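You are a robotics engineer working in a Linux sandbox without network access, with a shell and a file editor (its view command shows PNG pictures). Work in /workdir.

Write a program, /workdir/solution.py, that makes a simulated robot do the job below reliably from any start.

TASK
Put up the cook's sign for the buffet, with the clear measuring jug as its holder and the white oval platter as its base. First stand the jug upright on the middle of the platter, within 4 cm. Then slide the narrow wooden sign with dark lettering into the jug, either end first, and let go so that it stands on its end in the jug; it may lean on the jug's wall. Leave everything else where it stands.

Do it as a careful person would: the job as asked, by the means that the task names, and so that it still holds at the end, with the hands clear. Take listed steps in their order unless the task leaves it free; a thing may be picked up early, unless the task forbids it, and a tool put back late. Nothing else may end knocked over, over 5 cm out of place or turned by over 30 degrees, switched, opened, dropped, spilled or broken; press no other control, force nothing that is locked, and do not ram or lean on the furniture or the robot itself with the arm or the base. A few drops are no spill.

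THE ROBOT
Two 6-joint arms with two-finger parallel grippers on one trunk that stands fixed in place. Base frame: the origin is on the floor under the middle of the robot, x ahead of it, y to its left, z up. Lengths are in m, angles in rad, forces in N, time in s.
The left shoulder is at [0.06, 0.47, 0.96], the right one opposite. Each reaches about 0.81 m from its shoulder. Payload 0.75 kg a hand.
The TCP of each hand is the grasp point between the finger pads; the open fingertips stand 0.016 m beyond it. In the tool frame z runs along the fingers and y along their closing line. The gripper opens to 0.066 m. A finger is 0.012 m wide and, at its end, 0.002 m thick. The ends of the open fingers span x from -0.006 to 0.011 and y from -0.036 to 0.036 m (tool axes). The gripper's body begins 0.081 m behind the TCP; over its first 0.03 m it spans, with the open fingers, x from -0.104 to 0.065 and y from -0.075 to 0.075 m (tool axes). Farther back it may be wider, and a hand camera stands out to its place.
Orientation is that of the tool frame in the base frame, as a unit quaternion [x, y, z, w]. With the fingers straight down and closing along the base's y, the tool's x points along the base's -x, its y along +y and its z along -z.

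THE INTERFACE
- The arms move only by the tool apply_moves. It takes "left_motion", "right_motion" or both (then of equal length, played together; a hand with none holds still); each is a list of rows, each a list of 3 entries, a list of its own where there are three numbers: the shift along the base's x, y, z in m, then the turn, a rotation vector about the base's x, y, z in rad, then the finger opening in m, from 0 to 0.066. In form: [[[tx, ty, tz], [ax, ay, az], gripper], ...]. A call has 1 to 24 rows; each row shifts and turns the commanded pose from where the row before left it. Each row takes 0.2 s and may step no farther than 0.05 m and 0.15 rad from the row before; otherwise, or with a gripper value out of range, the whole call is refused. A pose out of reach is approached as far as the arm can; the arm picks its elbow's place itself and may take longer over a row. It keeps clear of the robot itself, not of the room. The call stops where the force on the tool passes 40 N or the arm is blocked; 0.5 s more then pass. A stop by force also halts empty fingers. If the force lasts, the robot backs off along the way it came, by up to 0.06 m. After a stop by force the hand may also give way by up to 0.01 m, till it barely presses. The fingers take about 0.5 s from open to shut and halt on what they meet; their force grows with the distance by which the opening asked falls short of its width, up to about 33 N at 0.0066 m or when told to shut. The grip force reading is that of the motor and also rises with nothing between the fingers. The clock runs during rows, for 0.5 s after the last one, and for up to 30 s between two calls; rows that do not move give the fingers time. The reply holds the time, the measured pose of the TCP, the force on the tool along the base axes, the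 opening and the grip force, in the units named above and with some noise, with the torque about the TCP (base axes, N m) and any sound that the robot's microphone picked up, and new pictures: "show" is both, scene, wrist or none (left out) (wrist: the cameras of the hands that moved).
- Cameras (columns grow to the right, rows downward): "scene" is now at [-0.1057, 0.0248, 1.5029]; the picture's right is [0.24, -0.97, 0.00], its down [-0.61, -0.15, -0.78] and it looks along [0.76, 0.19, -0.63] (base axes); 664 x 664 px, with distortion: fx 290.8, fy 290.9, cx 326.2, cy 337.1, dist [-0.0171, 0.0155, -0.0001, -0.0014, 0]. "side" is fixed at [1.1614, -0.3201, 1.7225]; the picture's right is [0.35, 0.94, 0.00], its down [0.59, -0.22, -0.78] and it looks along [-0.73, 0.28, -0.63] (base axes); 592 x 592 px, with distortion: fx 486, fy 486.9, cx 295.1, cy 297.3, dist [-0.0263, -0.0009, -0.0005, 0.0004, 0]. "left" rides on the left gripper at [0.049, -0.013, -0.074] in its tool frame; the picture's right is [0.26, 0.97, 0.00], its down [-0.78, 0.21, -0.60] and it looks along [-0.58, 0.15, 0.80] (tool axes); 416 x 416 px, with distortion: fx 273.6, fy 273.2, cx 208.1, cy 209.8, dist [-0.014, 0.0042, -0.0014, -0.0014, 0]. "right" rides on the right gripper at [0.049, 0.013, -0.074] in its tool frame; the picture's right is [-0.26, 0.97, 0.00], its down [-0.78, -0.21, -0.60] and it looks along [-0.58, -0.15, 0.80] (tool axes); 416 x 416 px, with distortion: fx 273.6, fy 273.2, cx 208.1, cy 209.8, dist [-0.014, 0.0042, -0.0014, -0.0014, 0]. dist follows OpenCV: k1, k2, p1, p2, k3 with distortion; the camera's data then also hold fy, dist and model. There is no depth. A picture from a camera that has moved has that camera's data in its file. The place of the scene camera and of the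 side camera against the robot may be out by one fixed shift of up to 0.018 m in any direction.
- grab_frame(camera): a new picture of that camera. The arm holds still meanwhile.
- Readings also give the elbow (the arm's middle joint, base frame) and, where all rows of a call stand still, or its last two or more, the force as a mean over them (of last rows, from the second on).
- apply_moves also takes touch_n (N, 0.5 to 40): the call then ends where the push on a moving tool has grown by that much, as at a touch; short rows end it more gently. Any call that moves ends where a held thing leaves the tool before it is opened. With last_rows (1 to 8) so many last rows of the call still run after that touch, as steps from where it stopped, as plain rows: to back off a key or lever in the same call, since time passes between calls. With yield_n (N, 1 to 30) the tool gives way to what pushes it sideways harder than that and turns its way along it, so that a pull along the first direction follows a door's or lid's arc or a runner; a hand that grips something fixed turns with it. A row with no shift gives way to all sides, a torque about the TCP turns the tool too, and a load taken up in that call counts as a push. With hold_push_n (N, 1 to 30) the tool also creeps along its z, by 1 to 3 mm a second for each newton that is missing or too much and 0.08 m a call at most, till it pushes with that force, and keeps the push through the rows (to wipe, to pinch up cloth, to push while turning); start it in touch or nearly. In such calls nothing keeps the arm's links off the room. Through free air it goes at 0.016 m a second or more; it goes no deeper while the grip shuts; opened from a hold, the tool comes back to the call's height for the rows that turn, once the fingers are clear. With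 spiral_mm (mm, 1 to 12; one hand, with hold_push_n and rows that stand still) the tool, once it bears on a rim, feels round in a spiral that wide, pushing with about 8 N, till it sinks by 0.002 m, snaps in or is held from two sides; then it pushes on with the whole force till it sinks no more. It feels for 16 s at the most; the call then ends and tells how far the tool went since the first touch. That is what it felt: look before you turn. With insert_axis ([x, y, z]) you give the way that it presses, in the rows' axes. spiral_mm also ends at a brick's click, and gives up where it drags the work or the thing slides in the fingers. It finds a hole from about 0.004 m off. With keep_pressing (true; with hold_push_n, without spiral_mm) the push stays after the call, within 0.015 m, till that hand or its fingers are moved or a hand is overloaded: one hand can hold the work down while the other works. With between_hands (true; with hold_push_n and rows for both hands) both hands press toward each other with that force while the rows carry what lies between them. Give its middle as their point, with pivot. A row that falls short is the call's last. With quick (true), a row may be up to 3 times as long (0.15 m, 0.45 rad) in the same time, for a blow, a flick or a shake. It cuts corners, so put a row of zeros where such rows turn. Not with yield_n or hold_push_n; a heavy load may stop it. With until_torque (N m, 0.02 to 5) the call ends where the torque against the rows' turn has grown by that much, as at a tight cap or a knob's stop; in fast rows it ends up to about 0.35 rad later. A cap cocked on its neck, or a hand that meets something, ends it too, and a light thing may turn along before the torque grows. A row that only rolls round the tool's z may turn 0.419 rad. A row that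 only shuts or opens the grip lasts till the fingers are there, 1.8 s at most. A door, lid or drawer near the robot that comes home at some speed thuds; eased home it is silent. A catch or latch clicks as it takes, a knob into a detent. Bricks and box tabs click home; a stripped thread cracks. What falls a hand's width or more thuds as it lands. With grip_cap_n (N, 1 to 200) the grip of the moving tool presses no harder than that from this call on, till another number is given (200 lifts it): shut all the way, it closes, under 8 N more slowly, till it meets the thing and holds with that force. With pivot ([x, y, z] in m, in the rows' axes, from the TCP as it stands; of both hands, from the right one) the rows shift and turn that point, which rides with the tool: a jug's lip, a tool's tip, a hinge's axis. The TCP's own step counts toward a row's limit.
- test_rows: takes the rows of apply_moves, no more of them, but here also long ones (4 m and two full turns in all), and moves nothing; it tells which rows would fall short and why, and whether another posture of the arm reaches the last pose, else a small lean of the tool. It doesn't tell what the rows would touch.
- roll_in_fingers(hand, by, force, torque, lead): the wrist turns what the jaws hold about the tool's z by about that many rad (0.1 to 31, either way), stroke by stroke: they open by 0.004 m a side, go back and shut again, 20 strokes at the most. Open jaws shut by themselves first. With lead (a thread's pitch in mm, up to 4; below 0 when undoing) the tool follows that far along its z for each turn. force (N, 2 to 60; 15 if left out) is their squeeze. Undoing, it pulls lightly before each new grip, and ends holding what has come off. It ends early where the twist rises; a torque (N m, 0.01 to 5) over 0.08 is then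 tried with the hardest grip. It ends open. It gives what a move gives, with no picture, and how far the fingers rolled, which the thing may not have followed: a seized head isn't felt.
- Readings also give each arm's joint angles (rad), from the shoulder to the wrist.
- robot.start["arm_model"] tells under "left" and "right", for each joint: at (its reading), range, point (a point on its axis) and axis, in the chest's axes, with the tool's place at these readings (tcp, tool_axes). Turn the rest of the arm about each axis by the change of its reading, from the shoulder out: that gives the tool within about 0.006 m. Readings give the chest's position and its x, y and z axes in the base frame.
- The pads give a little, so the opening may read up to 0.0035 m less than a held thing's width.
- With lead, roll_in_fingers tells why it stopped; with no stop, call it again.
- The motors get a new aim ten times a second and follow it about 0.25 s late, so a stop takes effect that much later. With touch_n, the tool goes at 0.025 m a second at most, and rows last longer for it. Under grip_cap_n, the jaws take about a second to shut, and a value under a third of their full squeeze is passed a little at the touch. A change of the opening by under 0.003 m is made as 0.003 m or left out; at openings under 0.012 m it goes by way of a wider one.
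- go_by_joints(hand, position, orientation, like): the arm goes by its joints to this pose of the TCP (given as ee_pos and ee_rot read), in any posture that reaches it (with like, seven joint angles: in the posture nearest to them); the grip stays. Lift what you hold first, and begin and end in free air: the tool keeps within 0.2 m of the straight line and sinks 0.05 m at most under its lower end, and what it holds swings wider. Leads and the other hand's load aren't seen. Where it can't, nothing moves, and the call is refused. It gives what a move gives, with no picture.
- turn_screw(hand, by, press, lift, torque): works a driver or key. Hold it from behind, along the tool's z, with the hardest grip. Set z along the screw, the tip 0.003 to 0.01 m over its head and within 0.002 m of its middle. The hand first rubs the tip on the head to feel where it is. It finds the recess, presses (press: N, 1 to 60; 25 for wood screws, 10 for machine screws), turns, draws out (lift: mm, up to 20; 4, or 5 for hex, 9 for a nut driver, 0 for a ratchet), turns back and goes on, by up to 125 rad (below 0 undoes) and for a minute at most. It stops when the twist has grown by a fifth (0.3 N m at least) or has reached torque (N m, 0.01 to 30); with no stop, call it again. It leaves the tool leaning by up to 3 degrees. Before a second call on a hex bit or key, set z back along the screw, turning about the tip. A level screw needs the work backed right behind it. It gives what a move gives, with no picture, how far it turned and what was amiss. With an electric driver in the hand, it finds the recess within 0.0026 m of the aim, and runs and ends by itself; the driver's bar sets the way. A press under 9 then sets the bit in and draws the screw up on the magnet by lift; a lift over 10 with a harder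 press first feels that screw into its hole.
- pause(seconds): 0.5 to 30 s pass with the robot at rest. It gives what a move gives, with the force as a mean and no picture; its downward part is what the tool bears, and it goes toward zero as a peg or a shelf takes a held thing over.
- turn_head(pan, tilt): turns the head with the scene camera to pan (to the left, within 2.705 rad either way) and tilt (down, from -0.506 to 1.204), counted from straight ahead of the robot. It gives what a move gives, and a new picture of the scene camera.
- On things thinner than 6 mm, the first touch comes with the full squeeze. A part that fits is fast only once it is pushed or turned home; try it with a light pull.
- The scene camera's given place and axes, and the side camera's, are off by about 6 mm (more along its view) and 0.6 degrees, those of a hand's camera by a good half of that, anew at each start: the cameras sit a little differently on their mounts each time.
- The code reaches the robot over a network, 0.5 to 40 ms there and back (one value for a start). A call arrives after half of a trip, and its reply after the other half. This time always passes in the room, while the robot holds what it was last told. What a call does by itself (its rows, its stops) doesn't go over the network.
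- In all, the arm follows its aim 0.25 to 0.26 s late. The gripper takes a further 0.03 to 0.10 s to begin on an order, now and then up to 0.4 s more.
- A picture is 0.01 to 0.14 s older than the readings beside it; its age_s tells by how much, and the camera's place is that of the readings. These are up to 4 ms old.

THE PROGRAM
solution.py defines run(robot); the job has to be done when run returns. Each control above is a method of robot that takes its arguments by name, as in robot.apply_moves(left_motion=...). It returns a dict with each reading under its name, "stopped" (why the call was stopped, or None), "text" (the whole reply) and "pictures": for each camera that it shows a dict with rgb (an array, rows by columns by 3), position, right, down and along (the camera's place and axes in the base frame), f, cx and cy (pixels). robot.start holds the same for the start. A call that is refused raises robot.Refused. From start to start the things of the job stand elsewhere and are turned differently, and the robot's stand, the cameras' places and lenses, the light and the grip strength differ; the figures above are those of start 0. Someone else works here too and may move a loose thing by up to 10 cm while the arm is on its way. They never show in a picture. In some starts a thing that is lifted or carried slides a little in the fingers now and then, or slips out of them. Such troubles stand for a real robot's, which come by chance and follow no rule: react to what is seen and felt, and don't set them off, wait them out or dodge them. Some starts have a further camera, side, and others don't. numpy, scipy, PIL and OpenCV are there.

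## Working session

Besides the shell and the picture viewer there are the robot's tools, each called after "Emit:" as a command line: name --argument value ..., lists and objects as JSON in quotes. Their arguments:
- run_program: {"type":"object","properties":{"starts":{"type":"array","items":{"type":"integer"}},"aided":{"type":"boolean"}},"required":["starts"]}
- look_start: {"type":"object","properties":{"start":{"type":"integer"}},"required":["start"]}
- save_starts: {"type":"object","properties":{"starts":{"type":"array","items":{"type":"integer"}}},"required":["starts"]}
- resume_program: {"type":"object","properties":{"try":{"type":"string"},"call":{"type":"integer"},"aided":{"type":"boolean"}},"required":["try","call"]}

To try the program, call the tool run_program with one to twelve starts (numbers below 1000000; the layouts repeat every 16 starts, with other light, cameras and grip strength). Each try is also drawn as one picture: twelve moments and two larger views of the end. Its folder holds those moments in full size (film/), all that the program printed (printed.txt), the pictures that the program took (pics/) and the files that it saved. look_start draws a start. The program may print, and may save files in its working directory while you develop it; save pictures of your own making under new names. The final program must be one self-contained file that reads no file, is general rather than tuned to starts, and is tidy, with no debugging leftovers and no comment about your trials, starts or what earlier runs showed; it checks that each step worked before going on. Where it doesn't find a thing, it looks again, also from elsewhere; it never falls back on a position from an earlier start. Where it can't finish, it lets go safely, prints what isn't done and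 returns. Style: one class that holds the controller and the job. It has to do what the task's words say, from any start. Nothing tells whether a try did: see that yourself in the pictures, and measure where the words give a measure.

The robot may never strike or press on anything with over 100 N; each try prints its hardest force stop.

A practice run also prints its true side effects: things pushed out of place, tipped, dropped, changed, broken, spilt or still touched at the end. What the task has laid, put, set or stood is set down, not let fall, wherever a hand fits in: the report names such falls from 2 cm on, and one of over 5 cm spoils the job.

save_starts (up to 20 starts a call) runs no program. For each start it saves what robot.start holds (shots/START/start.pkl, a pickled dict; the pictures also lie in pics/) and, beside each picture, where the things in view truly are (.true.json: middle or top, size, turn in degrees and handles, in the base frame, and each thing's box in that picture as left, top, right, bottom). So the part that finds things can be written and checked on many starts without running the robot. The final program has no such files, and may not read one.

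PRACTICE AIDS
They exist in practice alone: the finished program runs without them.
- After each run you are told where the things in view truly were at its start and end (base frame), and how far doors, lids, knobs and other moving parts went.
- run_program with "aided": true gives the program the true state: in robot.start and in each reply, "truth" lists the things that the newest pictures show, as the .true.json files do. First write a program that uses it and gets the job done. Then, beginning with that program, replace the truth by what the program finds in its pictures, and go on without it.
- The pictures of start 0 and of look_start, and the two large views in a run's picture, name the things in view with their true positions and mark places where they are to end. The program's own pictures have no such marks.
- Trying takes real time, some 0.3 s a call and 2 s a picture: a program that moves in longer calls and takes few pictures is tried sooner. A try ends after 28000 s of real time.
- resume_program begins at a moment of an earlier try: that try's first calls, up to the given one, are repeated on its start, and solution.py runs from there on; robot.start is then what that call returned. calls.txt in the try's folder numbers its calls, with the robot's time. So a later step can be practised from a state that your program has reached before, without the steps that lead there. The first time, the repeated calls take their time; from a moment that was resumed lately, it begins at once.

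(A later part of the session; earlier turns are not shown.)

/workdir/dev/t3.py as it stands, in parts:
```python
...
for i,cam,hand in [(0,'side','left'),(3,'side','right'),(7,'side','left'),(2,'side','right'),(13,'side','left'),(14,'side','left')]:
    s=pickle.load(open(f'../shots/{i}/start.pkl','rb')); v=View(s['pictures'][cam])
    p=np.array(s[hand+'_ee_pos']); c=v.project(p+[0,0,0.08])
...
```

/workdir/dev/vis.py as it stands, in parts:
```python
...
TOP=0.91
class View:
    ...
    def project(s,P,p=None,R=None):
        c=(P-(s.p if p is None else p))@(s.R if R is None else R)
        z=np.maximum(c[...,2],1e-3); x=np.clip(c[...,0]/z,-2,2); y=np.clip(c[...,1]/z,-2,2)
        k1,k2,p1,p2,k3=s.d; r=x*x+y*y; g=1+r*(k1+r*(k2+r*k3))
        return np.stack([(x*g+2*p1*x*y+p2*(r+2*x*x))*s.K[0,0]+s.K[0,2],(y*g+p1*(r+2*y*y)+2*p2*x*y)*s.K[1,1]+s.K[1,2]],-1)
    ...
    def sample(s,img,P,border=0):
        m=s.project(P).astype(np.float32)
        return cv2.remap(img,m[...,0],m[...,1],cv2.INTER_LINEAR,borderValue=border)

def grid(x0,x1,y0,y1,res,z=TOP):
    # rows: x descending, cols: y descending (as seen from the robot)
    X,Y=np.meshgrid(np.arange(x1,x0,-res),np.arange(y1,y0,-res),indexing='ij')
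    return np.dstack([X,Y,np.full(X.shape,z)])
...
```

Emit:
run_program --starts '[0]' --aided true

```text
start 0: the program ran to its end; ended at 65 s after 81 calls; force stops 0; side effects: none; picture: runs/003_start0/film.png
truly, at the start (base frame, m): measuring jug middle [0.527, -0.018, 0.982], turned -97.0 degrees; serving platter middle [0.62, 0.32, 0.924], turned -90.0 degrees; wooden sign middle [0.429, 0.228, 0.932], turned 113.0 degrees; dial middle [0.67, -0.41, 0.958], turned to 0.0 degrees (shut 0.0, open 355.0); kitchen timer middle [0.67, -0.41, 0.927], turned -105.0 degrees
truly, at the end (base frame, m): measuring jug middle [0.621, 0.319, 0.989], turned -55.0 degrees; serving platter middle [0.62, 0.32, 0.924], turned -90.0 degrees; wooden sign middle [0.449, 0.3, 0.938], turned -18.0 degrees; dial middle [0.67, -0.41, 0.958], turned to 0.0 degrees (shut 0.0, open 355.0); kitchen timer middle [0.67, -0.41, 0.927], turned -105.0 degrees
truly, parts that move: dial turns from 0 (shut) to 355 (open) degrees: 0 at the start, 0 to 0 on the way, 0 at the end; top linen unit drawer slides from 0 (shut) to 495 (open) mm: 0 at the start, 0 to 0 on the way, 0 at the end; tongs lock ring slides from 0 (shut) to 13 (open) mm: -0 at the start, -0 to -0 on the way, -0 at the end; second linen unit drawer slides from 0 (shut) to 495 (open) mm: 0 at the start, 0 to 0 on the way, 0 at the end; pan unit drawer slides from 0 (shut) to 495 (open) mm: 0 at the start, 0 to 0 on the way, 0 at the end; heat dial turns from 0 (shut) to 220 (open) degrees: 40 at the start, 40 to 40 on the way, 40 at the end
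19, 0.08, 1.74, -3.06] stop=None
   TRUE s7 measuring jug [0.614, 0.318, 0.989] -51.0 0 [0.916, 1.061]
   TRUE s7 wooden sign [0.378, 0.37, 1.129] -4.0 49 [1.05, 1.208]
glide      t=52.8 p=[0.4251, 0.366, 1.1834] F=[12.5, -2.0, 8.7] T=[0.02, 0.32, -0.06] open=0.0192 g=33.3 q=[0.24, -0.02, 0.0, 1.19, 0.08, 1.72, -3.06] stop=None
glide      t=53.6 p=[0.4282, 0.3646, 1.1828] F=[15.0, -2.4, 12.3] T=[0.15, 0.33, -0.03] open=0.0192 g=33.1 q=[0.24, -0.02, 0.0, 1.2, 0.08, 1.7, -3.06] stop=None
glide      t=54.3 p=[0.4304, 0.3627, 1.1821] F=[14.5, -2.4, 10.9] T=[0.03, 0.34, -0.1] open=0.0192 g=32.6 q=[0.24, -0.02, 0.0, 1.21, 0.08, 1.68, -3.06] stop=None
glide      t=55.0 p=[0.4342, 0.3609, 1.1792] F=[15.7, -3.4, 10.9] T=[0.11, 0.33, -0.07] open=0.0192 g=32.9 q=[0.24, -0.02, 0.0, 1.22, 0.08, 1.66, -3.06] stop=None
glide      t=55.9 p=[0.4363, 0.3596, 1.1796] F=[13.5, -1.5, 10.4] T=[0.05, 0.35, -0.08] open=0.0192 g=33.1 q=[0.24, -0.02, 0.0, 1.22, 0.08, 1.64, -3.06] stop=None
   TRUE s8 measuring jug [0.614, 0.318, 0.989] -51.0 0 [0.916, 1.061]
   TRUE s8 wooden sign [0.397, 0.361, 1.123] -3.0 53 [1.041, 1.205]
glide      t=56.9 p=[0.4391, 0.3575, 1.1768] F=[12.6, -3.2, 10.6] T=[0.0, 0.34, -0.04] open=0.0192 g=32.9 q=[0.25, -0.02, 0.0, 1.23, 0.08, 1.62, -3.06] stop=None
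glide      t=57.8 p=[0.4421, 0.3563, 1.173] F=[15.8, -2.0, 11.4] T=[0.07, 0.32, -0.07] open=0.0192 g=32.8 q=[0.25, -0.02, 0.0, 1.25, 0.08, 1.59, -3.06] stop=None
glide      t=59.0 p=[0.4477, 0.3522, 1.1688] F=[14.6, -3.0, 9.9] T=[0.01, 0.35, -0.03] open=0.0192 g=32.9 q=[0.26, -0.02, 0.0, 1.27, 0.07, 1.55, -3.06] stop=None
   TRUE s9 measuring jug [0.614, 0.318, 0.989] -51.0 0 [0.916, 1.061]
   TRUE s9 wooden sign [0.411, 0.353, 1.111] -3.0 56 [1.028, 1.194]
fingers    t=61.0 p=[0.4477, 0.352, 1.1687] F=[0.6, -0.7, 1.2] T=[-0.02, 0.15, -0.01] open=0.0451 g=0.2 q=[0.26, -0.02, 0.0, 1.27, 0.07, 1.55, -3.06] stop=None
   TRUE s10 measuring jug [0.621, 0.319, 0.989] -55.0 0 [0.916, 1.061]
   TRUE s10 wooden sign [0.449, 0.3, 0.938] -18.0 94 [0.91, 0.966]
glide      t=62.8 p=[0.4167, 0.3628, 1.2501] F=[-13.2, 2.6, -17.9] T=[-0.03, -0.31, 0.03] open=0.0451 g=0.0 q=[0.25, -0.01, 0.0, 0.96, 0.07, 1.82, -3.05] stop=None
fingers    t=65.2 p=[0.417, 0.3629, 1.2501] F=[4.8, -1.0, 8.0] T=[0.01, 0.34, -0.03] open=0.0659 g=0.0 q=[0.25, -0.01, 0.0, 0.96, 0.07, 1.82, -3.05] stop=None
   TRUE s11 measuring jug [0.621, 0.319, 0.989] -55.0 0 [0.916, 1.061]
   TRUE s11 wooden sign [0.449, 0.3, 0.938] -18.0 94 [0.91, 0.966]
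```

```bash
cd /workdir; head -82 runs/003_start0/printed.txt | sed -e 's/T=\[[^]]*\] //' -e 's/ stop=None//' -e 's/, /,/g' | awk '/TRUE/{ if ((NR<42 && /wooden/) || (NR>=42 && /jug/)) next} {print}' | cut -c1-190
```

```text
grasp (0.6699999999999999,-0.3,-1)
jump [0.82 0.27 0.   1.24 0.27 0.7  2.71]
jump       t=2.8 p=[0.4413,0.0114,1.1268] F=[-10.1,12.6,-5.5] open=0.0659 g=0.1 q=[0.82,0.27,0.0,1.26,0.27,0.7,2.7]
   TRUE pre measuring jug [0.527,-0.018,0.982] -97.0 0 [0.91,1.055]
glide      t=4.0 p=[0.4729,-0.0243,1.0857] F=[-12.4,15.1,-4.1] open=0.0659 g=0.1 q=[0.82,0.45,0.0,1.13,0.29,0.64,2.68]
   TRUE pre2 measuring jug [0.527,-0.018,0.982] -97.0 0 [0.91,1.055]
glide      t=5.5 p=[0.4828,-0.0361,1.0426] F=[3.1,-1.6,6.7] open=0.0659 g=0.1 q=[0.82,0.51,0.0,1.18,0.37,0.51,2.6]
glide      t=6.3 p=[0.4831,-0.0344,1.0378] F=[2.1,-4.3,5.0] open=0.0659 g=0.0 q=[0.82,0.51,0.0,1.2,0.39,0.5,2.57]
   TRUE at measuring jug [0.527,-0.017,0.983] -97.0 0 [0.91,1.056]
fingers    t=8.0 p=[0.4835,-0.0338,1.0367] F=[3.6,-2.1,6.8] open=0.0138 g=33.4 q=[0.82,0.51,0.0,1.2,0.39,0.5,2.58]
   TRUE shut measuring jug [0.523,-0.007,0.984] -82.0 2 [0.908,1.06]
glide      t=9.4 p=[0.4831,-0.0317,1.0601] F=[-7.2,9.9,-9.0] open=0.0138 g=33.4 q=[0.82,0.52,0.0,1.09,0.29,0.64,2.68]
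glide      t=10.2 p=[0.4834,-0.0359,1.0785] F=[-6.9,8.4,-9.5] open=0.0138 g=33.5 q=[0.82,0.52,0.0,1.05,0.29,0.66,2.69]
   TRUE lift measuring jug [0.522,-0.009,1.026] -82.0 3 [0.949,1.104]
pause      t=12.8 p=[0.4829,-0.0364,1.0798] F=[-5.0,5.0,-7.2] open=0.0138 g=32.9 q=[0.82,0.52,0.0,1.04,0.29,0.66,2.69]
   TRUE pause measuring jug [0.522,-0.009,1.027] -82.0 3 [0.95,1.105]
glide      t=16.8 p=[0.5964,0.2651,1.0879] F=[18.8,-5.3,1.4] open=0.0138 g=32.9 q=[0.31,0.19,0.0,1.51,0.34,0.52,2.63]
glide      t=17.5 p=[0.5962,0.2718,1.076] F=[19.1,-6.1,0.9] open=0.0138 g=33.5 q=[0.29,0.19,0.0,1.55,0.39,0.48,2.56]
   TRUE over measuring jug [0.616,0.317,1.021] -52.0 3 [0.944,1.099]
glide      t=18.6 p=[0.5955,0.2741,1.0658] F=[17.2,-3.9,1.0] open=0.0138 g=33.3 q=[0.29,0.19,0.0,1.6,0.42,0.42,2.54]
glide      t=21.1 p=[0.5899,0.2724,1.0473] F=[-12.0,1.7,-5.5] open=0.0138 g=32.8 q=[0.3,0.19,0.0,1.67,0.52,0.36,2.42] stop=stopped in row 9 (left hand): the force on the tool changed by as m
   TRUE down measuring jug [0.612,0.317,0.994] -51.0 3 [0.917,1.07]
fingers    t=23.1 p=[0.5897,0.2719,1.0475] F=[-0.6,-0.7,0.5] open=0.0496 g=0.0 q=[0.3,0.19,0.0,1.67,0.53,0.36,2.42]
   TRUE open measuring jug [0.614,0.318,0.989] -51.0 0 [0.916,1.061]
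glide      t=25.5 p=[0.5214,0.2927,1.1603] F=[1.8,0.4,-8.0] open=0.0496 g=0.1 q=[0.3,-0.09,0.0,1.62,0.28,0.67,2.7]
fingers    t=27.4 p=[0.5201,0.2929,1.1623] F=[4.0,-0.5,-3.2] open=0.0656 g=0.0 q=[0.3,-0.09,0.0,1.62,0.28,0.67,2.7]
   TRUE placed measuring jug [0.614,0.318,0.989] -51.0 0 [0.916,1.061]
jump [ 0.07 -0.27  0.    1.72  0.54  1.41 -1.11]
jump       t=31.0 p=[0.3845,0.3451,1.1289] F=[12.9,-2.1,5.1] open=0.0656 g=0.1 q=[0.07,-0.24,0.0,1.72,0.54,1.41,-1.1]
   TRUE s0 measuring jug [0.614,0.318,0.989] -51.0 0 [0.916,1.061]
glide      t=32.6 p=[0.377,0.3379,1.0126] F=[-0.1,0.8,6.6] open=0.0656 g=0.0 q=[0.1,-0.25,0.0,2.12,0.63,1.02,-1.35]
glide      t=33.3 p=[0.3828,0.3344,0.998] F=[-1.6,2.2,3.4] open=0.0656 g=0.0 q=[0.11,-0.2,0.0,2.13,0.64,0.99,-1.36]
glide      t=34.1 p=[0.3831,0.3342,0.9978] F=[-10.7,0.8,-5.2] open=0.0656 g=0.0 q=[0.11,-0.2,0.0,2.12,0.64,1.0,-1.35]
glide      t=34.8 p=[0.3835,0.3338,1.0004] F=[-9.3,0.2,-5.2] open=0.0656 g=0.1 q=[0.11,-0.2,0.0,2.12,0.64,1.0,-1.35]
   TRUE s1 wooden sign [0.429,0.228,0.932] 113.0 0 [0.91,0.955]
glide      t=36.6 p=[0.4039,0.2922,0.9421] F=[1.1,1.9,6.2] open=0.0656 g=0.0 q=[0.24,-0.03,0.0,2.15,0.73,0.77,-1.41]
glide      t=37.3 p=[0.4019,0.2921,0.9358] F=[2.0,1.4,6.3] open=0.0656 g=0.0 q=[0.24,-0.02,0.0,2.16,0.74,0.75,-1.43]
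   TRUE s2 wooden sign [0.429,0.228,0.932] 113.0 0 [0.91,0.955]
fingers    t=38.9 p=[0.4016,0.2918,0.9351] F=[-0.1,0.6,4.9] open=0.0192 g=33.2 q=[0.24,-0.02,0.0,2.16,0.74,0.75,-1.43]
   TRUE s3 wooden sign [0.43,0.228,0.933] 113.0 0 [0.91,0.956]
glide      t=40.3 p=[0.3991,0.293,0.9689] F=[1.8,1.4,-9.8] open=0.0192 g=33.0 q=[0.24,-0.07,0.0,2.08,0.63,0.88,-1.27]
   TRUE s4 wooden sign [0.427,0.229,0.966] 113.0 2 [0.941,0.99]
az 8.255407361933178 5.68100057367942 -0.2521847335001674
glide      t=42.9 p=[0.3797,0.3887,1.1827] F=[-12.2,3.4,-14.4] open=0.0192 g=33.3 q=[0.24,-0.04,0.0,1.19,0.02,1.95,-0.93]
   TRUE s5 wooden sign [0.4,0.337,1.142] 112.0 33 [1.077,1.207]
glide      t=47.3 p=[0.383,0.3859,1.175] F=[4.9,0.1,7.3] open=0.0192 g=32.8 q=[0.25,-0.01,0.0,1.19,0.02,1.96,-3.05]
glide      t=48.2 p=[0.408,0.3755,1.1771] F=[7.8,-2.3,2.9] open=0.0192 g=33.0 q=[0.22,-0.01,0.0,1.19,0.08,1.83,-3.06]
   TRUE s6 wooden sign [0.36,0.379,1.128] -5.0 43 [1.053,1.203]
glide      t=49.0 p=[0.4108,0.375,1.1787] F=[16.8,-2.4,11.7] open=0.0192 g=33.2 q=[0.22,-0.01,0.0,1.19,0.08,1.81,-3.06]
glide      t=49.8 p=[0.4133,0.3742,1.179] F=[9.2,-1.1,4.1] open=0.0192 g=32.8 q=[0.22,-0.01,0.0,1.19,0.08,1.8,-3.06]
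glide      t=50.5 p=[0.4163,0.3721,1.1808] F=[13.3,-2.4,8.1] open=0.0192 g=33.2 q=[0.22,-0.02,0.0,1.19,0.09,1.77,-3.06]
glide      t=51.2 p=[0.4182,0.3711,1.1814] F=[3.3,-0.5,-1.6] open=0.0192 g=33.1 q=[0.22,-0.02,0.0,1.19,0.08,1.76,-3.06]
glide      t=52.0 p=[0.4217,0.368,1.1825] F=[9.8,-0.6,4.6] open=0.0192 g=33.4 q=[0.23,-0.02,0.0,1.19,0.08,1.74,-3.06]
   TRUE s7 wooden sign [0.378,0.37,1.129] -4.0 49 [1.05,1.208]
glide      t=52.8 p=[0.4251,0.366,1.1834] F=[12.5,-2.0,8.7] open=0.0192 g=33.3 q=[0.24,-0.02,0.0,1.19,0.08,1.72,-3.06]
glide      t=53.6 p=[0.4282,0.3646,1.1828] F=[15.0,-2.4,12.3] open=0.0192 g=33.1 q=[0.24,-0.02,0.0,1.2,0.08,1.7,-3.06]
glide      t=54.3 p=[0.4304,0.3627,1.1821] F=[14.5,-2.4,10.9] open=0.0192 g=32.6 q=[0.24,-0.02,0.0,1.21,0.08,1.68,-3.06]
glide      t=55.0 p=[0.4342,0.3609,1.1792] F=[15.7,-3.4,10.9] open=0.0192 g=32.9 q=[0.24,-0.02,0.0,1.22,0.08,1.66,-3.06]
glide      t=55.9 p=[0.4363,0.3596,1.1796] F=[13.5,-1.5,10.4] open=0.0192 g=33.1 q=[0.24,-0.02,0.0,1.22,0.08,1.64,-3.06]
   TRUE s8 wooden sign [0.397,0.361,1.123] -3.0 53 [1.041,1.205]
glide      t=56.9 p=[0.4391,0.3575,1.1768] F=[12.6,-3.2,10.6] open=0.0192 g=32.9 q=[0.25,-0.02,0.0,1.23,0.08,1.62,-3.06]
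glide      t=57.8 p=[0.4421,0.3563,1.173] F=[15.8,-2.0,11.4] open=0.0192 g=32.8 q=[0.25,-0.02,0.0,1.25,0.08,1.59,-3.06]
glide      t=59.0 p=[0.4477,0.3522,1.1688] F=[14.6,-3.0,9.9] open=0.0192 g=32.9 q=[0.26,-0.02,0.0,1.27,0.07,1.55,-3.06]
```

```bash
cd /workdir/dev; cat > t5.py <<'E'
import pickle
from vis import *
log=pickle.load(open('../runs/003_start0/log.pkl','rb'))
def get(tag,c): return [r for t,r in log if t==tag and c in r['pictures']][0]
r=get('pre','left'); v=View(r['pictures']['left']); p=np.array(r['left_ee_pos']); R=Rot.from_quat(r['left_ee_rot']).as_matrix()
ims=[]
for y in (-0.033,0.033):
    X,Z=np.meshgrid(np.arange(-0.05,0.05,0.00025),np.arange(0.025,-0.08,-0.00025))
    P=p+np.dstack([X,0*X+y,Z])@R.T
    im=(255*(v.sample(v.rgb,P)/255.)**0.45).astype(np.uint8)[...,::-1].copy()
    for k in range(0,400,40): im[:,k,2]=200
    for k in range(20,420,40): im[k,:,2]=200
    im[100,:]=(0,255,0); im[:,200]=(0,255,0)
    ims.append(im)
row1=np.hstack(ims+[np.zeros((420,1664-800,3),np.uint8)])
row1[:416,832:1248]=get('at','left')['pictures']['left']['rgb'][...,::-1]; row1[:416,1248:]=get('lift','left')['pictures']['left']['rgb'][...,::-1]
row2=np.hstack([get(t,'left')['pictures']['left']['rgb'][...,::-1] for t in('over','placed','s1','s4')])
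cv2.imwrite('/tmp/a.png',np.vstack([row1,row2]))
E
python3 t5.py
```

```text
Traceback (most recent call last):
  File "/workdir/dev/t5.py", line 5, in <module>
    r=get('pre','left'); v=View(r['pictures']['left']); p=np.array(r['left_ee_pos']); R=Rot.from_quat(r['left_ee_rot']).as_matrix()
                                                                   ~^^^^^^^^^^^^^^^
KeyError: 'left_ee_pos'
```

View /tmp/a.png

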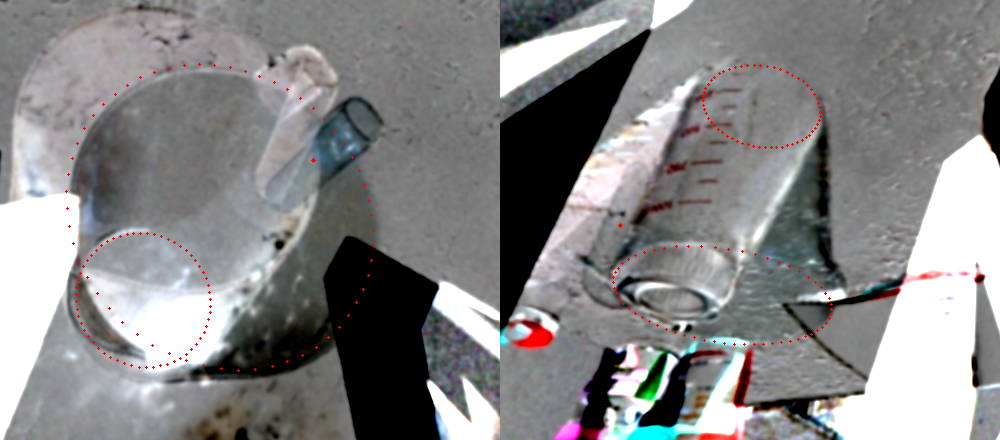

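```bash
cd /workdir/dev; sed -i "s/^r=get('pre','left');/print(list(get('pre','left'))); r=log[0][1];/" t5.py; python3 t5.py
```

```text
['stopped', 'text', 'taken', 'truth', 'pictures']Traceback (most recent call last):
  File "/workdir/dev/t5.py", line 15, in <module>
    row1=np.hstack(ims+[np.zeros((420,1664-800,3),np.uint8)])
    return _nx.concatenate(arrs, 1, dtype=dtype, casting=casting)
           ~~~~~~~~~~~~~~~^^^^^^^^^^^^^^^^^^^^^^^^^^^^^^^^^^^^^^^
ValueError: all the input array dimensions except for the concatenation axis must match exactly, but along dimension 0, the array at index 0 has size 421 and the array at index 2 has size 420
```

View /tmp/a.png

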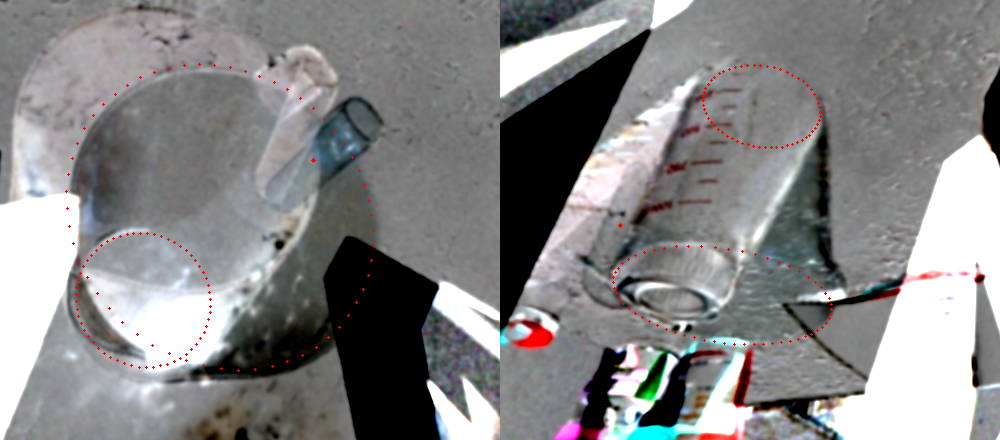

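```bash
cd /workdir/dev; rm /tmp/a.png; sed -i "s/ims.append(im)/ims.append(im[:420,:400])/" t5.py; python3 t5.py
```

```text
['stopped', 'text', 'taken', 'truth', 'pictures']
```

View /tmp/a.png

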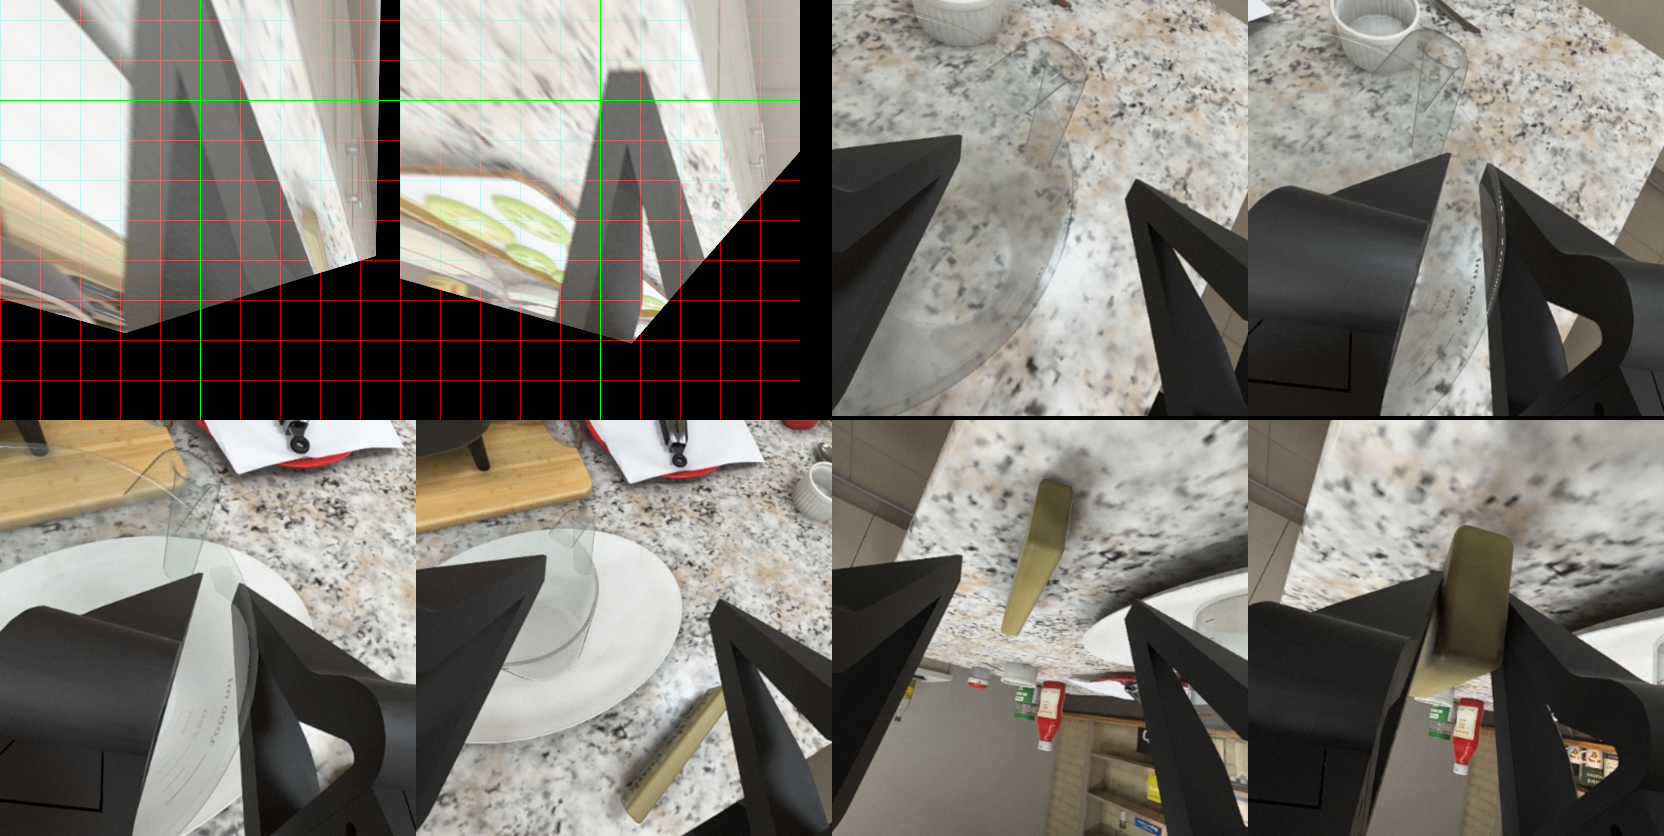

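Emit:
save_starts --starts '[16,17,18,19,20,21,22,23,24,25,26,27,28,29,30,31,32,33,34,35]'

```text
shots/16: start.pkl, pics/000_scene.true.json, pics/000_right.true.json, pics/000_left.true.json, pics/000_side.true.json
shots/17: start.pkl, pics/000_scene.true.json, pics/000_right.true.json, pics/000_left.true.json, pics/000_side.true.json
shots/18: start.pkl, pics/000_scene.true.json, pics/000_right.true.json, pics/000_left.true.json, pics/000_side.true.json
shots/19: start.pkl, pics/000_scene.true.json, pics/000_right.true.json, pics/000_left.true.json, pics/000_side.true.json
shots/20: start.pkl, pics/000_scene.true.json, pics/000_right.true.json, pics/000_left.true.json, pics/000_side.true.json
shots/21: start.pkl, pics/000_scene.true.json, pics/000_right.true.json, pics/000_left.true.json, pics/000_side.true.json
shots/22: start.pkl, pics/000_scene.true.json, pics/000_right.true.json, pics/000_left.true.json, pics/000_side.true.json
shots/23: start.pkl, pics/000_scene.true.json, pics/000_right.true.json, pics/000_left.true.json, pics/000_side.true.json
shots/24: start.pkl, pics/000_scene.true.json, pics/000_right.true.json, pics/000_left.true.json, pics/000_side.true.json
shots/25: start.pkl, pics/000_scene.true.json, pics/000_right.true.json, pics/000_left.true.json, pics/000_side.true.json
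shots/26: start.pkl, pics/000_scene.true.json, pics/000_right.true.json, pics/000_left.true.json, pics/000_side.true.json
shots/27: start.pkl, pics/000_scene.true.json, pics/000_right.true.json, pics/000_left.true.json, pics/000_side.true.json
shots/28: start.pkl, pics/000_scene.true.json, pics/000_right.true.json, pics/000_left.true.json, pics/000_side.true.json
shots/29: start.pkl, pics/000_scene.true.json, pics/000_right.true.json, pics/000_left.true.json, pics/000_side.true.json
shots/30: start.pkl, pics/000_scene.true.json, pics/000_right.true.json, pics/000_left.true.json, pics/000_side.true.json
shots/31: start.pkl, pics/000_scene.true.json, pics/000_right.true.json, pics/000_left.true.json, pics/000_side.true.json
shots/32: start.pkl, pics/000_scene.true.json, pics/000_right.true.json, pics/000_left.true.json, pics/000_side.true.json
shots/33: start.pkl, pics/000_scene.true.json, pics/000_right.true.json, pics/000_left.true.json, pics/000_side.true.json
shots/34: start.pkl, pics/000_scene.true.json, pics/000_right.true.json, pics/000_left.true.json, pics/000_side.true.json
shots/35: start.pkl, pics/000_scene.true.json, pics/000_right.true.json, pics/000_left.true.json, pics/000_side.true.json
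```

Emit:
save_starts --starts '[36,37,38,39,40,41,42,43,44,45,46,47,48,49,50,51,52,53,54,55]'

```text
shots/36: start.pkl, pics/000_scene.true.json, pics/000_right.true.json, pics/000_left.true.json, pics/000_side.true.json
shots/37: start.pkl, pics/000_scene.true.json, pics/000_right.true.json, pics/000_left.true.json, pics/000_side.true.json
shots/38: start.pkl, pics/000_scene.true.json, pics/000_right.true.json, pics/000_left.true.json, pics/000_side.true.json
shots/39: start.pkl, pics/000_scene.true.json, pics/000_right.true.json, pics/000_left.true.json, pics/000_side.true.json
shots/40: start.pkl, pics/000_scene.true.json, pics/000_right.true.json, pics/000_left.true.json, pics/000_side.true.json
shots/41: start.pkl, pics/000_scene.true.json, pics/000_right.true.json, pics/000_left.true.json, pics/000_side.true.json
shots/42: start.pkl, pics/000_scene.true.json, pics/000_right.true.json, pics/000_left.true.json, pics/000_side.true.json
shots/43: start.pkl, pics/000_scene.true.json, pics/000_right.true.json, pics/000_left.true.json, pics/000_side.true.json
shots/44: start.pkl, pics/000_scene.true.json, pics/000_right.true.json, pics/000_left.true.json, pics/000_side.true.json
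shots/45: start.pkl, pics/000_scene.true.json, pics/000_right.true.json, pics/000_left.true.json, pics/000_side.true.json
shots/46: start.pkl, pics/000_scene.true.json, pics/000_right.true.json, pics/000_left.true.json, pics/000_side.true.json
shots/47: start.pkl, pics/000_scene.true.json, pics/000_right.true.json, pics/000_left.true.json, pics/000_side.true.json
shots/48: start.pkl, pics/000_scene.true.json, pics/000_right.true.json, pics/000_left.true.json, pics/000_side.true.json
shots/49: start.pkl, pics/000_scene.true.json, pics/000_right.true.json, pics/000_left.true.json, pics/000_side.true.json
shots/50: start.pkl, pics/000_scene.true.json, pics/000_right.true.json, pics/000_left.true.json, pics/000_side.true.json
shots/51: start.pkl, pics/000_scene.true.json, pics/000_right.true.json, pics/000_left.true.json, pics/000_side.true.json
shots/52: start.pkl, pics/000_scene.true.json, pics/000_right.true.json, pics/000_left.true.json, pics/000_side.true.json
shots/53: start.pkl, pics/000_scene.true.json, pics/000_right.true.json, pics/000_left.true.json, pics/000_side.true.json
shots/54: start.pkl, pics/000_scene.true.json, pics/000_right.true.json, pics/000_left.true.json, pics/000_side.true.json
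shots/55: start.pkl, pics/000_scene.true.json, pics/000_right.true.json, pics/000_left.true.json, pics/000_side.true.json
```

Emit:
save_starts --starts '[56,57,58,59,60,61,62,63,64,65,66,67,68,69,70,71,72,73,74,75]'

```text
shots/56: start.pkl, pics/000_scene.true.json, pics/000_right.true.json, pics/000_left.true.json, pics/000_side.true.json
shots/57: start.pkl, pics/000_scene.true.json, pics/000_right.true.json, pics/000_left.true.json, pics/000_side.true.json
shots/58: start.pkl, pics/000_scene.true.json, pics/000_right.true.json, pics/000_left.true.json, pics/000_side.true.json
shots/59: start.pkl, pics/000_scene.true.json, pics/000_right.true.json, pics/000_left.true.json, pics/000_side.true.json
shots/60: start.pkl, pics/000_scene.true.json, pics/000_right.true.json, pics/000_left.true.json, pics/000_side.true.json
shots/61: start.pkl, pics/000_scene.true.json, pics/000_right.true.json, pics/000_left.true.json, pics/000_side.true.json
shots/62: start.pkl, pics/000_scene.true.json, pics/000_right.true.json, pics/000_left.true.json, pics/000_side.true.json
shots/63: start.pkl, pics/000_scene.true.json, pics/000_right.true.json, pics/000_left.true.json, pics/000_side.true.json
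shots/64: start.pkl, pics/000_scene.true.json, pics/000_right.true.json, pics/000_left.true.json, pics/000_side.true.json
shots/65: start.pkl, pics/000_scene.true.json, pics/000_right.true.json, pics/000_left.true.json, pics/000_side.true.json
shots/66: start.pkl, pics/000_scene.true.json, pics/000_right.true.json, pics/000_left.true.json, pics/000_side.true.json
shots/67: start.pkl, pics/000_scene.true.json, pics/000_right.true.json, pics/000_left.true.json, pics/000_side.true.json
shots/68: start.pkl, pics/000_scene.true.json, pics/000_right.true.json, pics/000_left.true.json, pics/000_side.true.json
shots/69: start.pkl, pics/000_scene.true.json, pics/000_right.true.json, pics/000_left.true.json, pics/000_side.true.json
shots/70: start.pkl, pics/000_scene.true.json, pics/000_right.true.json, pics/000_left.true.json, pics/000_side.true.json
shots/71: start.pkl, pics/000_scene.true.json, pics/000_right.true.json, pics/000_left.true.json, pics/000_side.true.json
shots/72: start.pkl, pics/000_scene.true.json, pics/000_right.true.json, pics/000_left.true.json, pics/000_side.true.json
shots/73: start.pkl, pics/000_scene.true.json, pics/000_right.true.json, pics/000_left.true.json, pics/000_side.true.json
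shots/74: start.pkl, pics/000_scene.true.json, pics/000_right.true.json, pics/000_left.true.json, pics/000_side.true.json
shots/75: start.pkl, pics/000_scene.true.json, pics/000_right.true.json, pics/000_left.true.json, pics/000_side.true.json
```

```bash
cd /workdir/dev; rm -f /tmp/a.png; cat > t6.py <<'E'
import pickle,json
from vis import *
rows=[]
for i in range(76):
    s=pickle.load(open(f'../shots/{i}/start.pkl','rb')); v=View(s['pictures']['scene'])
    T={o['name']:o for o in json.load(open(f'../shots/{i}/pics/000_scene.true.json'))['things']}
    G=grid(0.15,0.9,-0.55,0.65,0.004)
    im=v.sample(v.rgb,G)
    c=np.median(im[50:125,100:250].reshape(-1,3),axis=0)
    rows.append((c.mean(),i,im,c,'side' in s['pictures'],T['measuring jug']['centre'],T['measuring jug']['yaw']))
print([r[1] for r in rows if not r[4]], [ (r[1],r[5],r[6]) for r in rows if r[1]%16==3])
rows.sort(key=lambda r:r[0]); print([(r[1],r[3].astype(int).tolist()) for r in rows[:4]+rows[-6:]])
pick=rows[:5]+rows[10:-10:6][:10]+rows[-10:]
t=[]
for r in pick:
    im=r[2][...,::-1].copy(); cv2.putText(im,str(r[1]),(3,16),0,0.6,(0,0,255),2); t.append(im)
cv2.imwrite('/tmp/a.png',np.vstack([np.hstack(t[5*k:5*k+5]) for k in range(5)]))
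E
python3 t6.py
```

```text
[] [(3, [0.47, -0.159, 0.982], -131.0), (19, [0.47, -0.159, 0.982], -131.0), (35, [0.47, -0.159, 0.982], -131.0), (51, [0.47, -0.159, 0.982], -131.0), (67, [0.47, -0.159, 0.982], -131.0)]
[(57, [176, 170, 160]), (75, [178, 177, 168]), (54, [188, 177, 164]), (36, [184, 177, 169]), (21, [230, 223, 212]), (40, [230, 223, 212]), (43, [229, 226, 215]), (34, [239, 226, 208]), (65, [234, 229, 218]), (11, [233, 237, 234])]
```

View /tmp/a.png

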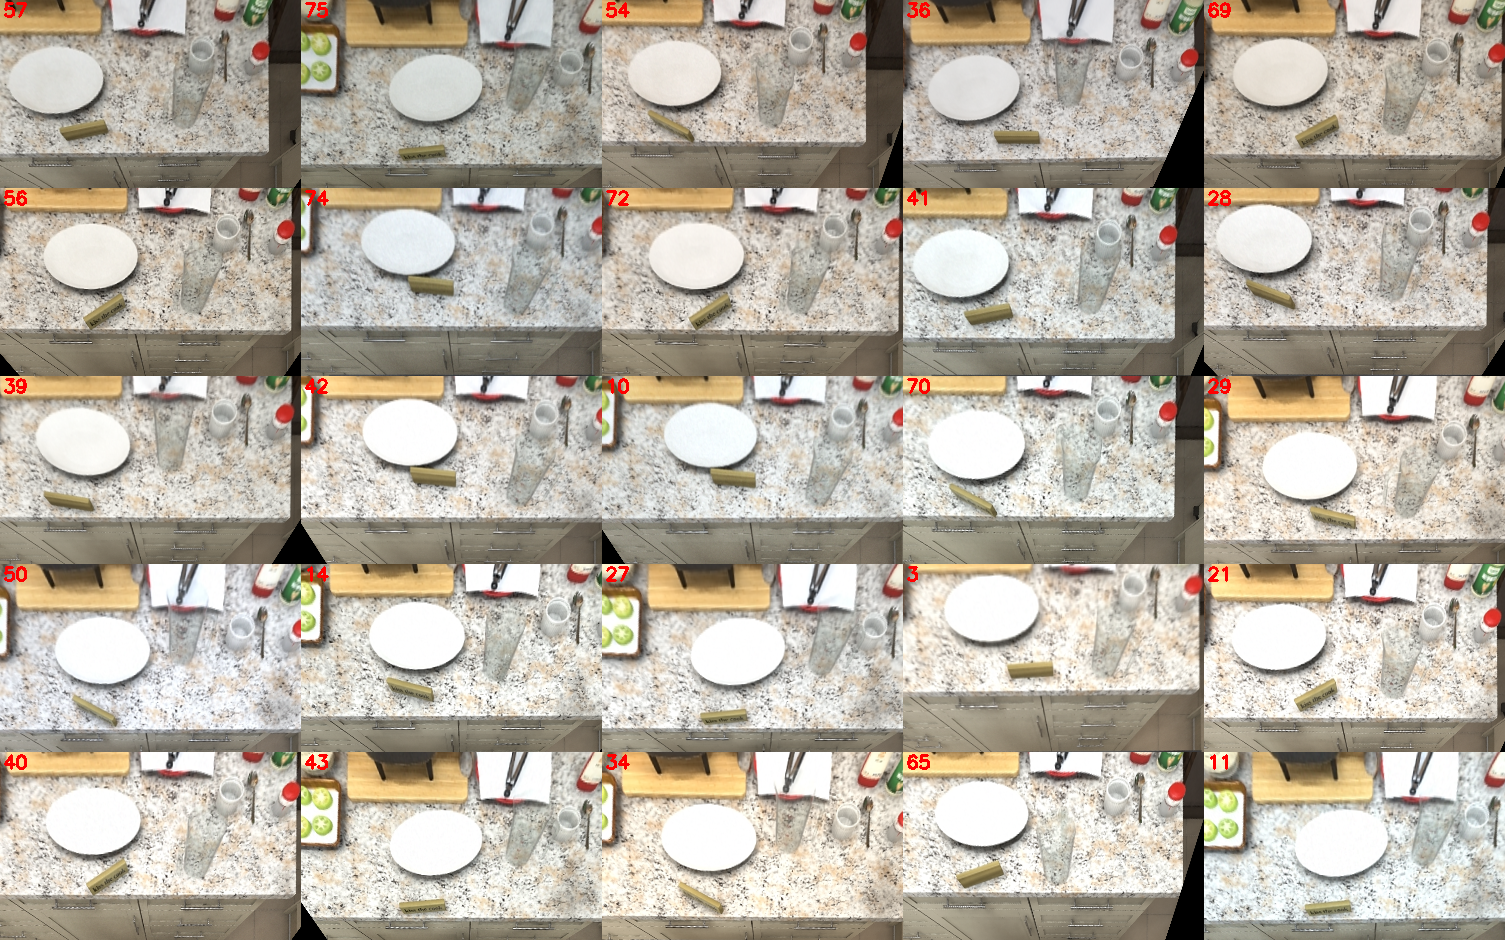

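```bash
cd /workdir/dev; rm -f /tmp/a.png; cat > coarse.py <<'E'
import pickle,json,time
from vis import *
UP=np.array([0,0,1.])
def heading(a): return np.stack([np.cos(a),np.sin(a),0*a],-1)
AREA=(0.18,0.86,-0.6,0.7)
def balance(v):
    G=grid(*AREA,0.006); c=v.sample(v.rgb,G).reshape(-1,3).astype(np.float32)
    c=c[(c.min(1)>0.75*c.max(1))&(c.min(1)>110)&(c.max(1)<250)]
    c=c[c.sum(1)>np.median(c.sum(1))]
    return np.median(c,axis=0)
def peaks(S,G,n,gap):
    S=S.copy(); out=[]
    for _ in range(n):
        k=np.unravel_index(S.argmax(),S.shape); out.append((float(S[k]),G[k].copy())); S[np.linalg.norm(G-G[k],axis=-1)<gap]=-9
    return out
def jug_guess(v):
    im=v.rgb.astype(np.float32)/balance(v)
    lg=np.log(cv2.GaussianBlur(im,(0,0),0.7)+0.02)
    env=cv2.dilate(lg[...,1],np.ones((3,3)))
    green=lg[...,1]-0.7*lg[...,0]-0.3*lg[...,2]
    sat=lg.max(2)-lg.min(2)
    plain=((env>-0.5)&(sat<0.25)).astype(np.float32)
    F=np.dstack([np.clip(env,-0.35,0.1),np.clip(green,-0.05,0.05),plain,np.clip(lg[...,1],-0.5,0.1)])
    G=grid(*AREA,0.008); u=G-v.p; u[...,2]=0; u/=np.linalg.norm(u,axis=2,keepdims=True); n=np.cross(UP,u)
    def mean(ts,zs,front=0):
        return np.mean([v.sample(F,G+t*(0.047+0.083*z)*n+z*UP-front*u) for t in ts for z in zs],axis=0)
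    zs=np.linspace(0,0.09,7)
    il,ir=mean([0.3,0.6,0.85],zs),mean([-0.3,-0.6,-0.85],zs)
    ol,o_r=mean([1.2,1.45,1.7],zs),mean([-1.2,-1.45,-1.7],zs)
    fi,fo=mean(np.linspace(-0.6,0.6,5),[0,0.01,0.02],0.03),(mean(np.linspace(-0.8,0.8,7),[0],0.058)+mean(np.linspace(-0.8,0.8,7),[0],0.07))/2
    w=np.array([0.5,-1.5,0,0.5])
    l,r,f=(ol-il)@w,(o_r-ir)@w,(fo-fi)@w
    S=np.minimum(l,r)+0.25*(l+r)+0.4*np.clip(f,0,0.2)-0.5*(2-il[...,2]-ir[...,2])
    return peaks(S,G,3,0.08),S
def platter(v):
    res=0.004; G=grid(*AREA,res,TOP+0.026)
    im=v.rgb.astype(np.float32)/balance(v)
    lg=np.log(cv2.GaussianBlur(im,(0,0),0.6)+0.02)
    rough=cv2.morphologyEx(lg[...,2],cv2.MORPH_GRADIENT,np.ones((3,3)))
    white=(rough<0.05)&(lg.min(2)>-0.25)&(lg.max(2)-lg.min(2)<0.12)
    W=v.sample(white.astype(np.float32),G)
    k=np.arange(-0.21,0.2101,res); X,Y=np.meshgrid(k,k,indexing='ij'); best=None
    for yaw in np.arange(0,np.pi,np.pi/36):
        e=np.hypot((X*np.cos(yaw)+Y*np.sin(yaw))/0.176,(Y*np.cos(yaw)-X*np.sin(yaw))/0.118)
        inner,edge,out=e<1,(e<1)&(e>0.85),(e>=1)&(e<1.17)
        K=0.5*inner/inner.sum()+0.5*edge/edge.sum()-out/out.sum()
        S=cv2.filter2D(W,-1,K.astype(np.float32),borderType=cv2.BORDER_CONSTANT)
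        pk=peaks(S,G,2,0.15)
        if best is None or pk[0][0]>best[0]: best=(pk[0][0],pk[0][1],yaw,pk[1][0])
    return best,W
def olive(v):
    im=cv2.GaussianBlur(v.rgb.astype(np.float32),(0,0),0.6)/balance(v)+0.01
    r,g,b=np.log(im).transpose(2,0,1)
    return r-g,g-b,g
if __name__=='__main__':
    np.set_printoptions(precision=3,suppress=True,linewidth=200)
    E=[];cols=[]
    for i in range(76):
        s=pickle.load(open(f'../shots/{i}/start.pkl','rb')); v=View(s['pictures']['scene'])
        T={o['name']:o for o in json.load(open(f'../shots/{i}/pics/000_scene.true.json'))['things']}
        j=T['measuring jug']; c=np.array(j['centre'])-0.015*heading(np.radians(j['yaw']))
        t=time.time(); pk,S=jug_guess(v); t1=time.time(); pl,W=platter(v); t2=time.time()
        ej=(pk[0][1]-c)[:2]; ep=(pl[1]-T['serving platter']['centre'])[:2]
        E.append(np.r_[ej,ep,ej-ep,pk[0][0],pk[1][0],pl[0],pl[3],(np.degrees(pl[2])-T['serving platter']['yaw']+90)%180-90])
        if np.linalg.norm(ej-ep)>0.025 or pk[1][0]>0.7*pk[0][0] or pl[0]<0.7: print(i,E[-1])
        a,b,g=olive(v); G=grid(*AREA,0.002); 
        sc=v.project(np.array(T['wooden sign']['centre'])-np.r_[ep*-1,0]).astype(int)
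        cols.append([np.median(x[sc[1]-3:sc[1]+4,sc[0]-8:sc[0]+9]) for x in (a,b,g)])
    E=np.array(E); print(t1-t,t2-t1); print('mean',E.mean(0)); print('std',E.std(0)); print('min',E.min(0)); print('max',E.max(0))
    print(np.percentile(cols,[0,5,50,95,100],axis=0))
E
python3 coarse.py
```

```text
0 [-0.029  0.015 -0.016 -0.008 -0.013  0.023  0.332  0.143  0.697  0.189 10.   ]
2 [ 0.008 -0.     0.012 -0.    -0.004 -0.     0.34   0.247  0.909  0.283  0.   ]
8 [ 0.003 -0.002 -0.008 -0.011  0.011  0.009  0.362  0.259  0.797  0.169 -2.   ]
14 [-0.005  0.014  0.01   0.01  -0.015  0.004  0.357  0.282  0.905  0.23   0.   ]
16 [-0.013 -0.001  0.024  0.004 -0.037 -0.005  0.316  0.201  0.881  0.122  0.   ]
19 [-0.004  0.008 -0.012  0.007  0.008  0.001  0.344  0.246  0.781  0.097  1.   ]
25 [  0.005   0.014   0.03    0.099  -0.025  -0.085   0.338   0.179   0.14    0.083 -40.   ]
27 [-0.019  0.008  0.007 -0.001 -0.026  0.009  0.33   0.203  0.921  0.318  0.   ]
28 [-0.006  0.009  0.02   0.007 -0.026  0.002  0.303  0.278  0.904  0.117  0.   ]
34 [ 0.016 -0.008 -0.144 -0.392  0.16   0.384  0.321  0.187  0.105  0.08  25.   ]
39 [ 0.009 -0.02  -0.    -0.019  0.009 -0.001  0.303  0.263  0.909  0.134 -1.   ]
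40 [-0.005 -0.002 -0.004 -0.003 -0.001  0.001  0.338  0.282  0.905  0.153  3.   ]
50 [-0.008  0.008  0.004  0.008 -0.012 -0.     0.347  0.259  0.913  0.306  0.   ]
51 [-0.02   0.008  0.008  0.011 -0.028 -0.003  0.358  0.234  0.91   0.104 -4.   ]
56 [-0.013  0.014 -0.     0.009 -0.013  0.005  0.378  0.277  0.911  0.161 -2.   ]
60 [-0.006 -0.007  0.012 -0.005 -0.018 -0.002  0.308  0.272  0.869  0.131  0.   ]
64 [-0.013 -0.001 -0.016 -0.008  0.003  0.007  0.355  0.255  0.772  0.176  0.   ]
75 [-0.003  0.008  0.007 -0.001 -0.01   0.009  0.36   0.259  0.888  0.3    0.   ]
0.12245655059814453 0.29640793800354004
mean [-0.005  0.004  0.001 -0.002 -0.006  0.006  0.365  0.207  0.86   0.2   -0.066]
std [0.012 0.009 0.02  0.047 0.021 0.045 0.039 0.036 0.129 0.077 5.743]
min [ -0.036  -0.02   -0.144  -0.392  -0.037  -0.085   0.3     0.143   0.105   0.08  -40.   ]
max [ 0.033  0.021  0.03   0.099  0.16   0.384  0.475  0.282  0.93   0.341 25.   ]
[[-0.014  0.008 -0.736]
 [ 0.039  0.267 -0.711]
 [ 0.082  0.369 -0.546]
 [ 0.109  0.412 -0.327]
 [ 0.11   0.436 -0.1  ]]
```

```bash
cd /workdir/dev; rm -f /tmp/a.png; cat > t7.py <<'E'
from coarse import *
def mask(v):
    a,b,g=olive(v)
    return (b>0.22)&(a<0.42*b)&(a>-0.02)&(g>-2.0)&(g<-0.12)
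def whiteness(v,G,res):
    im=v.rgb.astype(np.float32)/balance(v)
    px=(v.p[2]-TOP)/v.K[0,0]
    lg=np.log(cv2.GaussianBlur(im,(0,0),max(0.8,0.5*res/px))+0.02)
    o=v.sample(lg,G,-9)
    rough=cv2.morphologyEx(o.mean(2),cv2.MORPH_GRADIENT,np.ones((3,3)))
    pale=(o.min(2)>-0.4)&(o.max(2)-o.min(2)<0.12)
    lim=0.3*np.percentile(rough[pale],75)
    return np.clip(1.5-rough/lim,0,1)*pale,lim
tiles=[]
for i in (25,34,0,57,11,74):
    s=pickle.load(open(f'../shots/{i}/start.pkl','rb')); v=View(s['pictures']['scene'])
    G=grid(*AREA,0.004); W,lim=whiteness(v,G,0.004); print(i,lim)
    m=v.sample(mask(v).astype(np.float32),G)
    tiles.append((np.dstack([W,W+m*0,np.maximum(W,m)])*255).astype(np.uint8))
top=np.vstack([np.hstack(tiles[:3]),np.hstack(tiles[3:])])
log=pickle.load(open('../runs/003_start0/log.pkl','rb'))
def get(tag,c): return [r for t,r in log if t==tag and c in r['pictures']][0]
row=[]
for t in ('s0','s1','s4','placed'):
    v=View(get(t,'left')['pictures']['left']); im=v.rgb[...,::-1].copy(); im[mask(v)]=(0,0,255); row.append(cv2.resize(im,(top.shape[1]//4,)*2))
row=np.hstack(row)
cv2.imwrite('/tmp/a.png',np.vstack([top[:,:row.shape[1]],row]))
E
python3 t7.py
```

```text
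25 0.044882342
34 0.050099064
0 0.045423873
57 0.043760363
11 0.04251707
74 0.039226286
```

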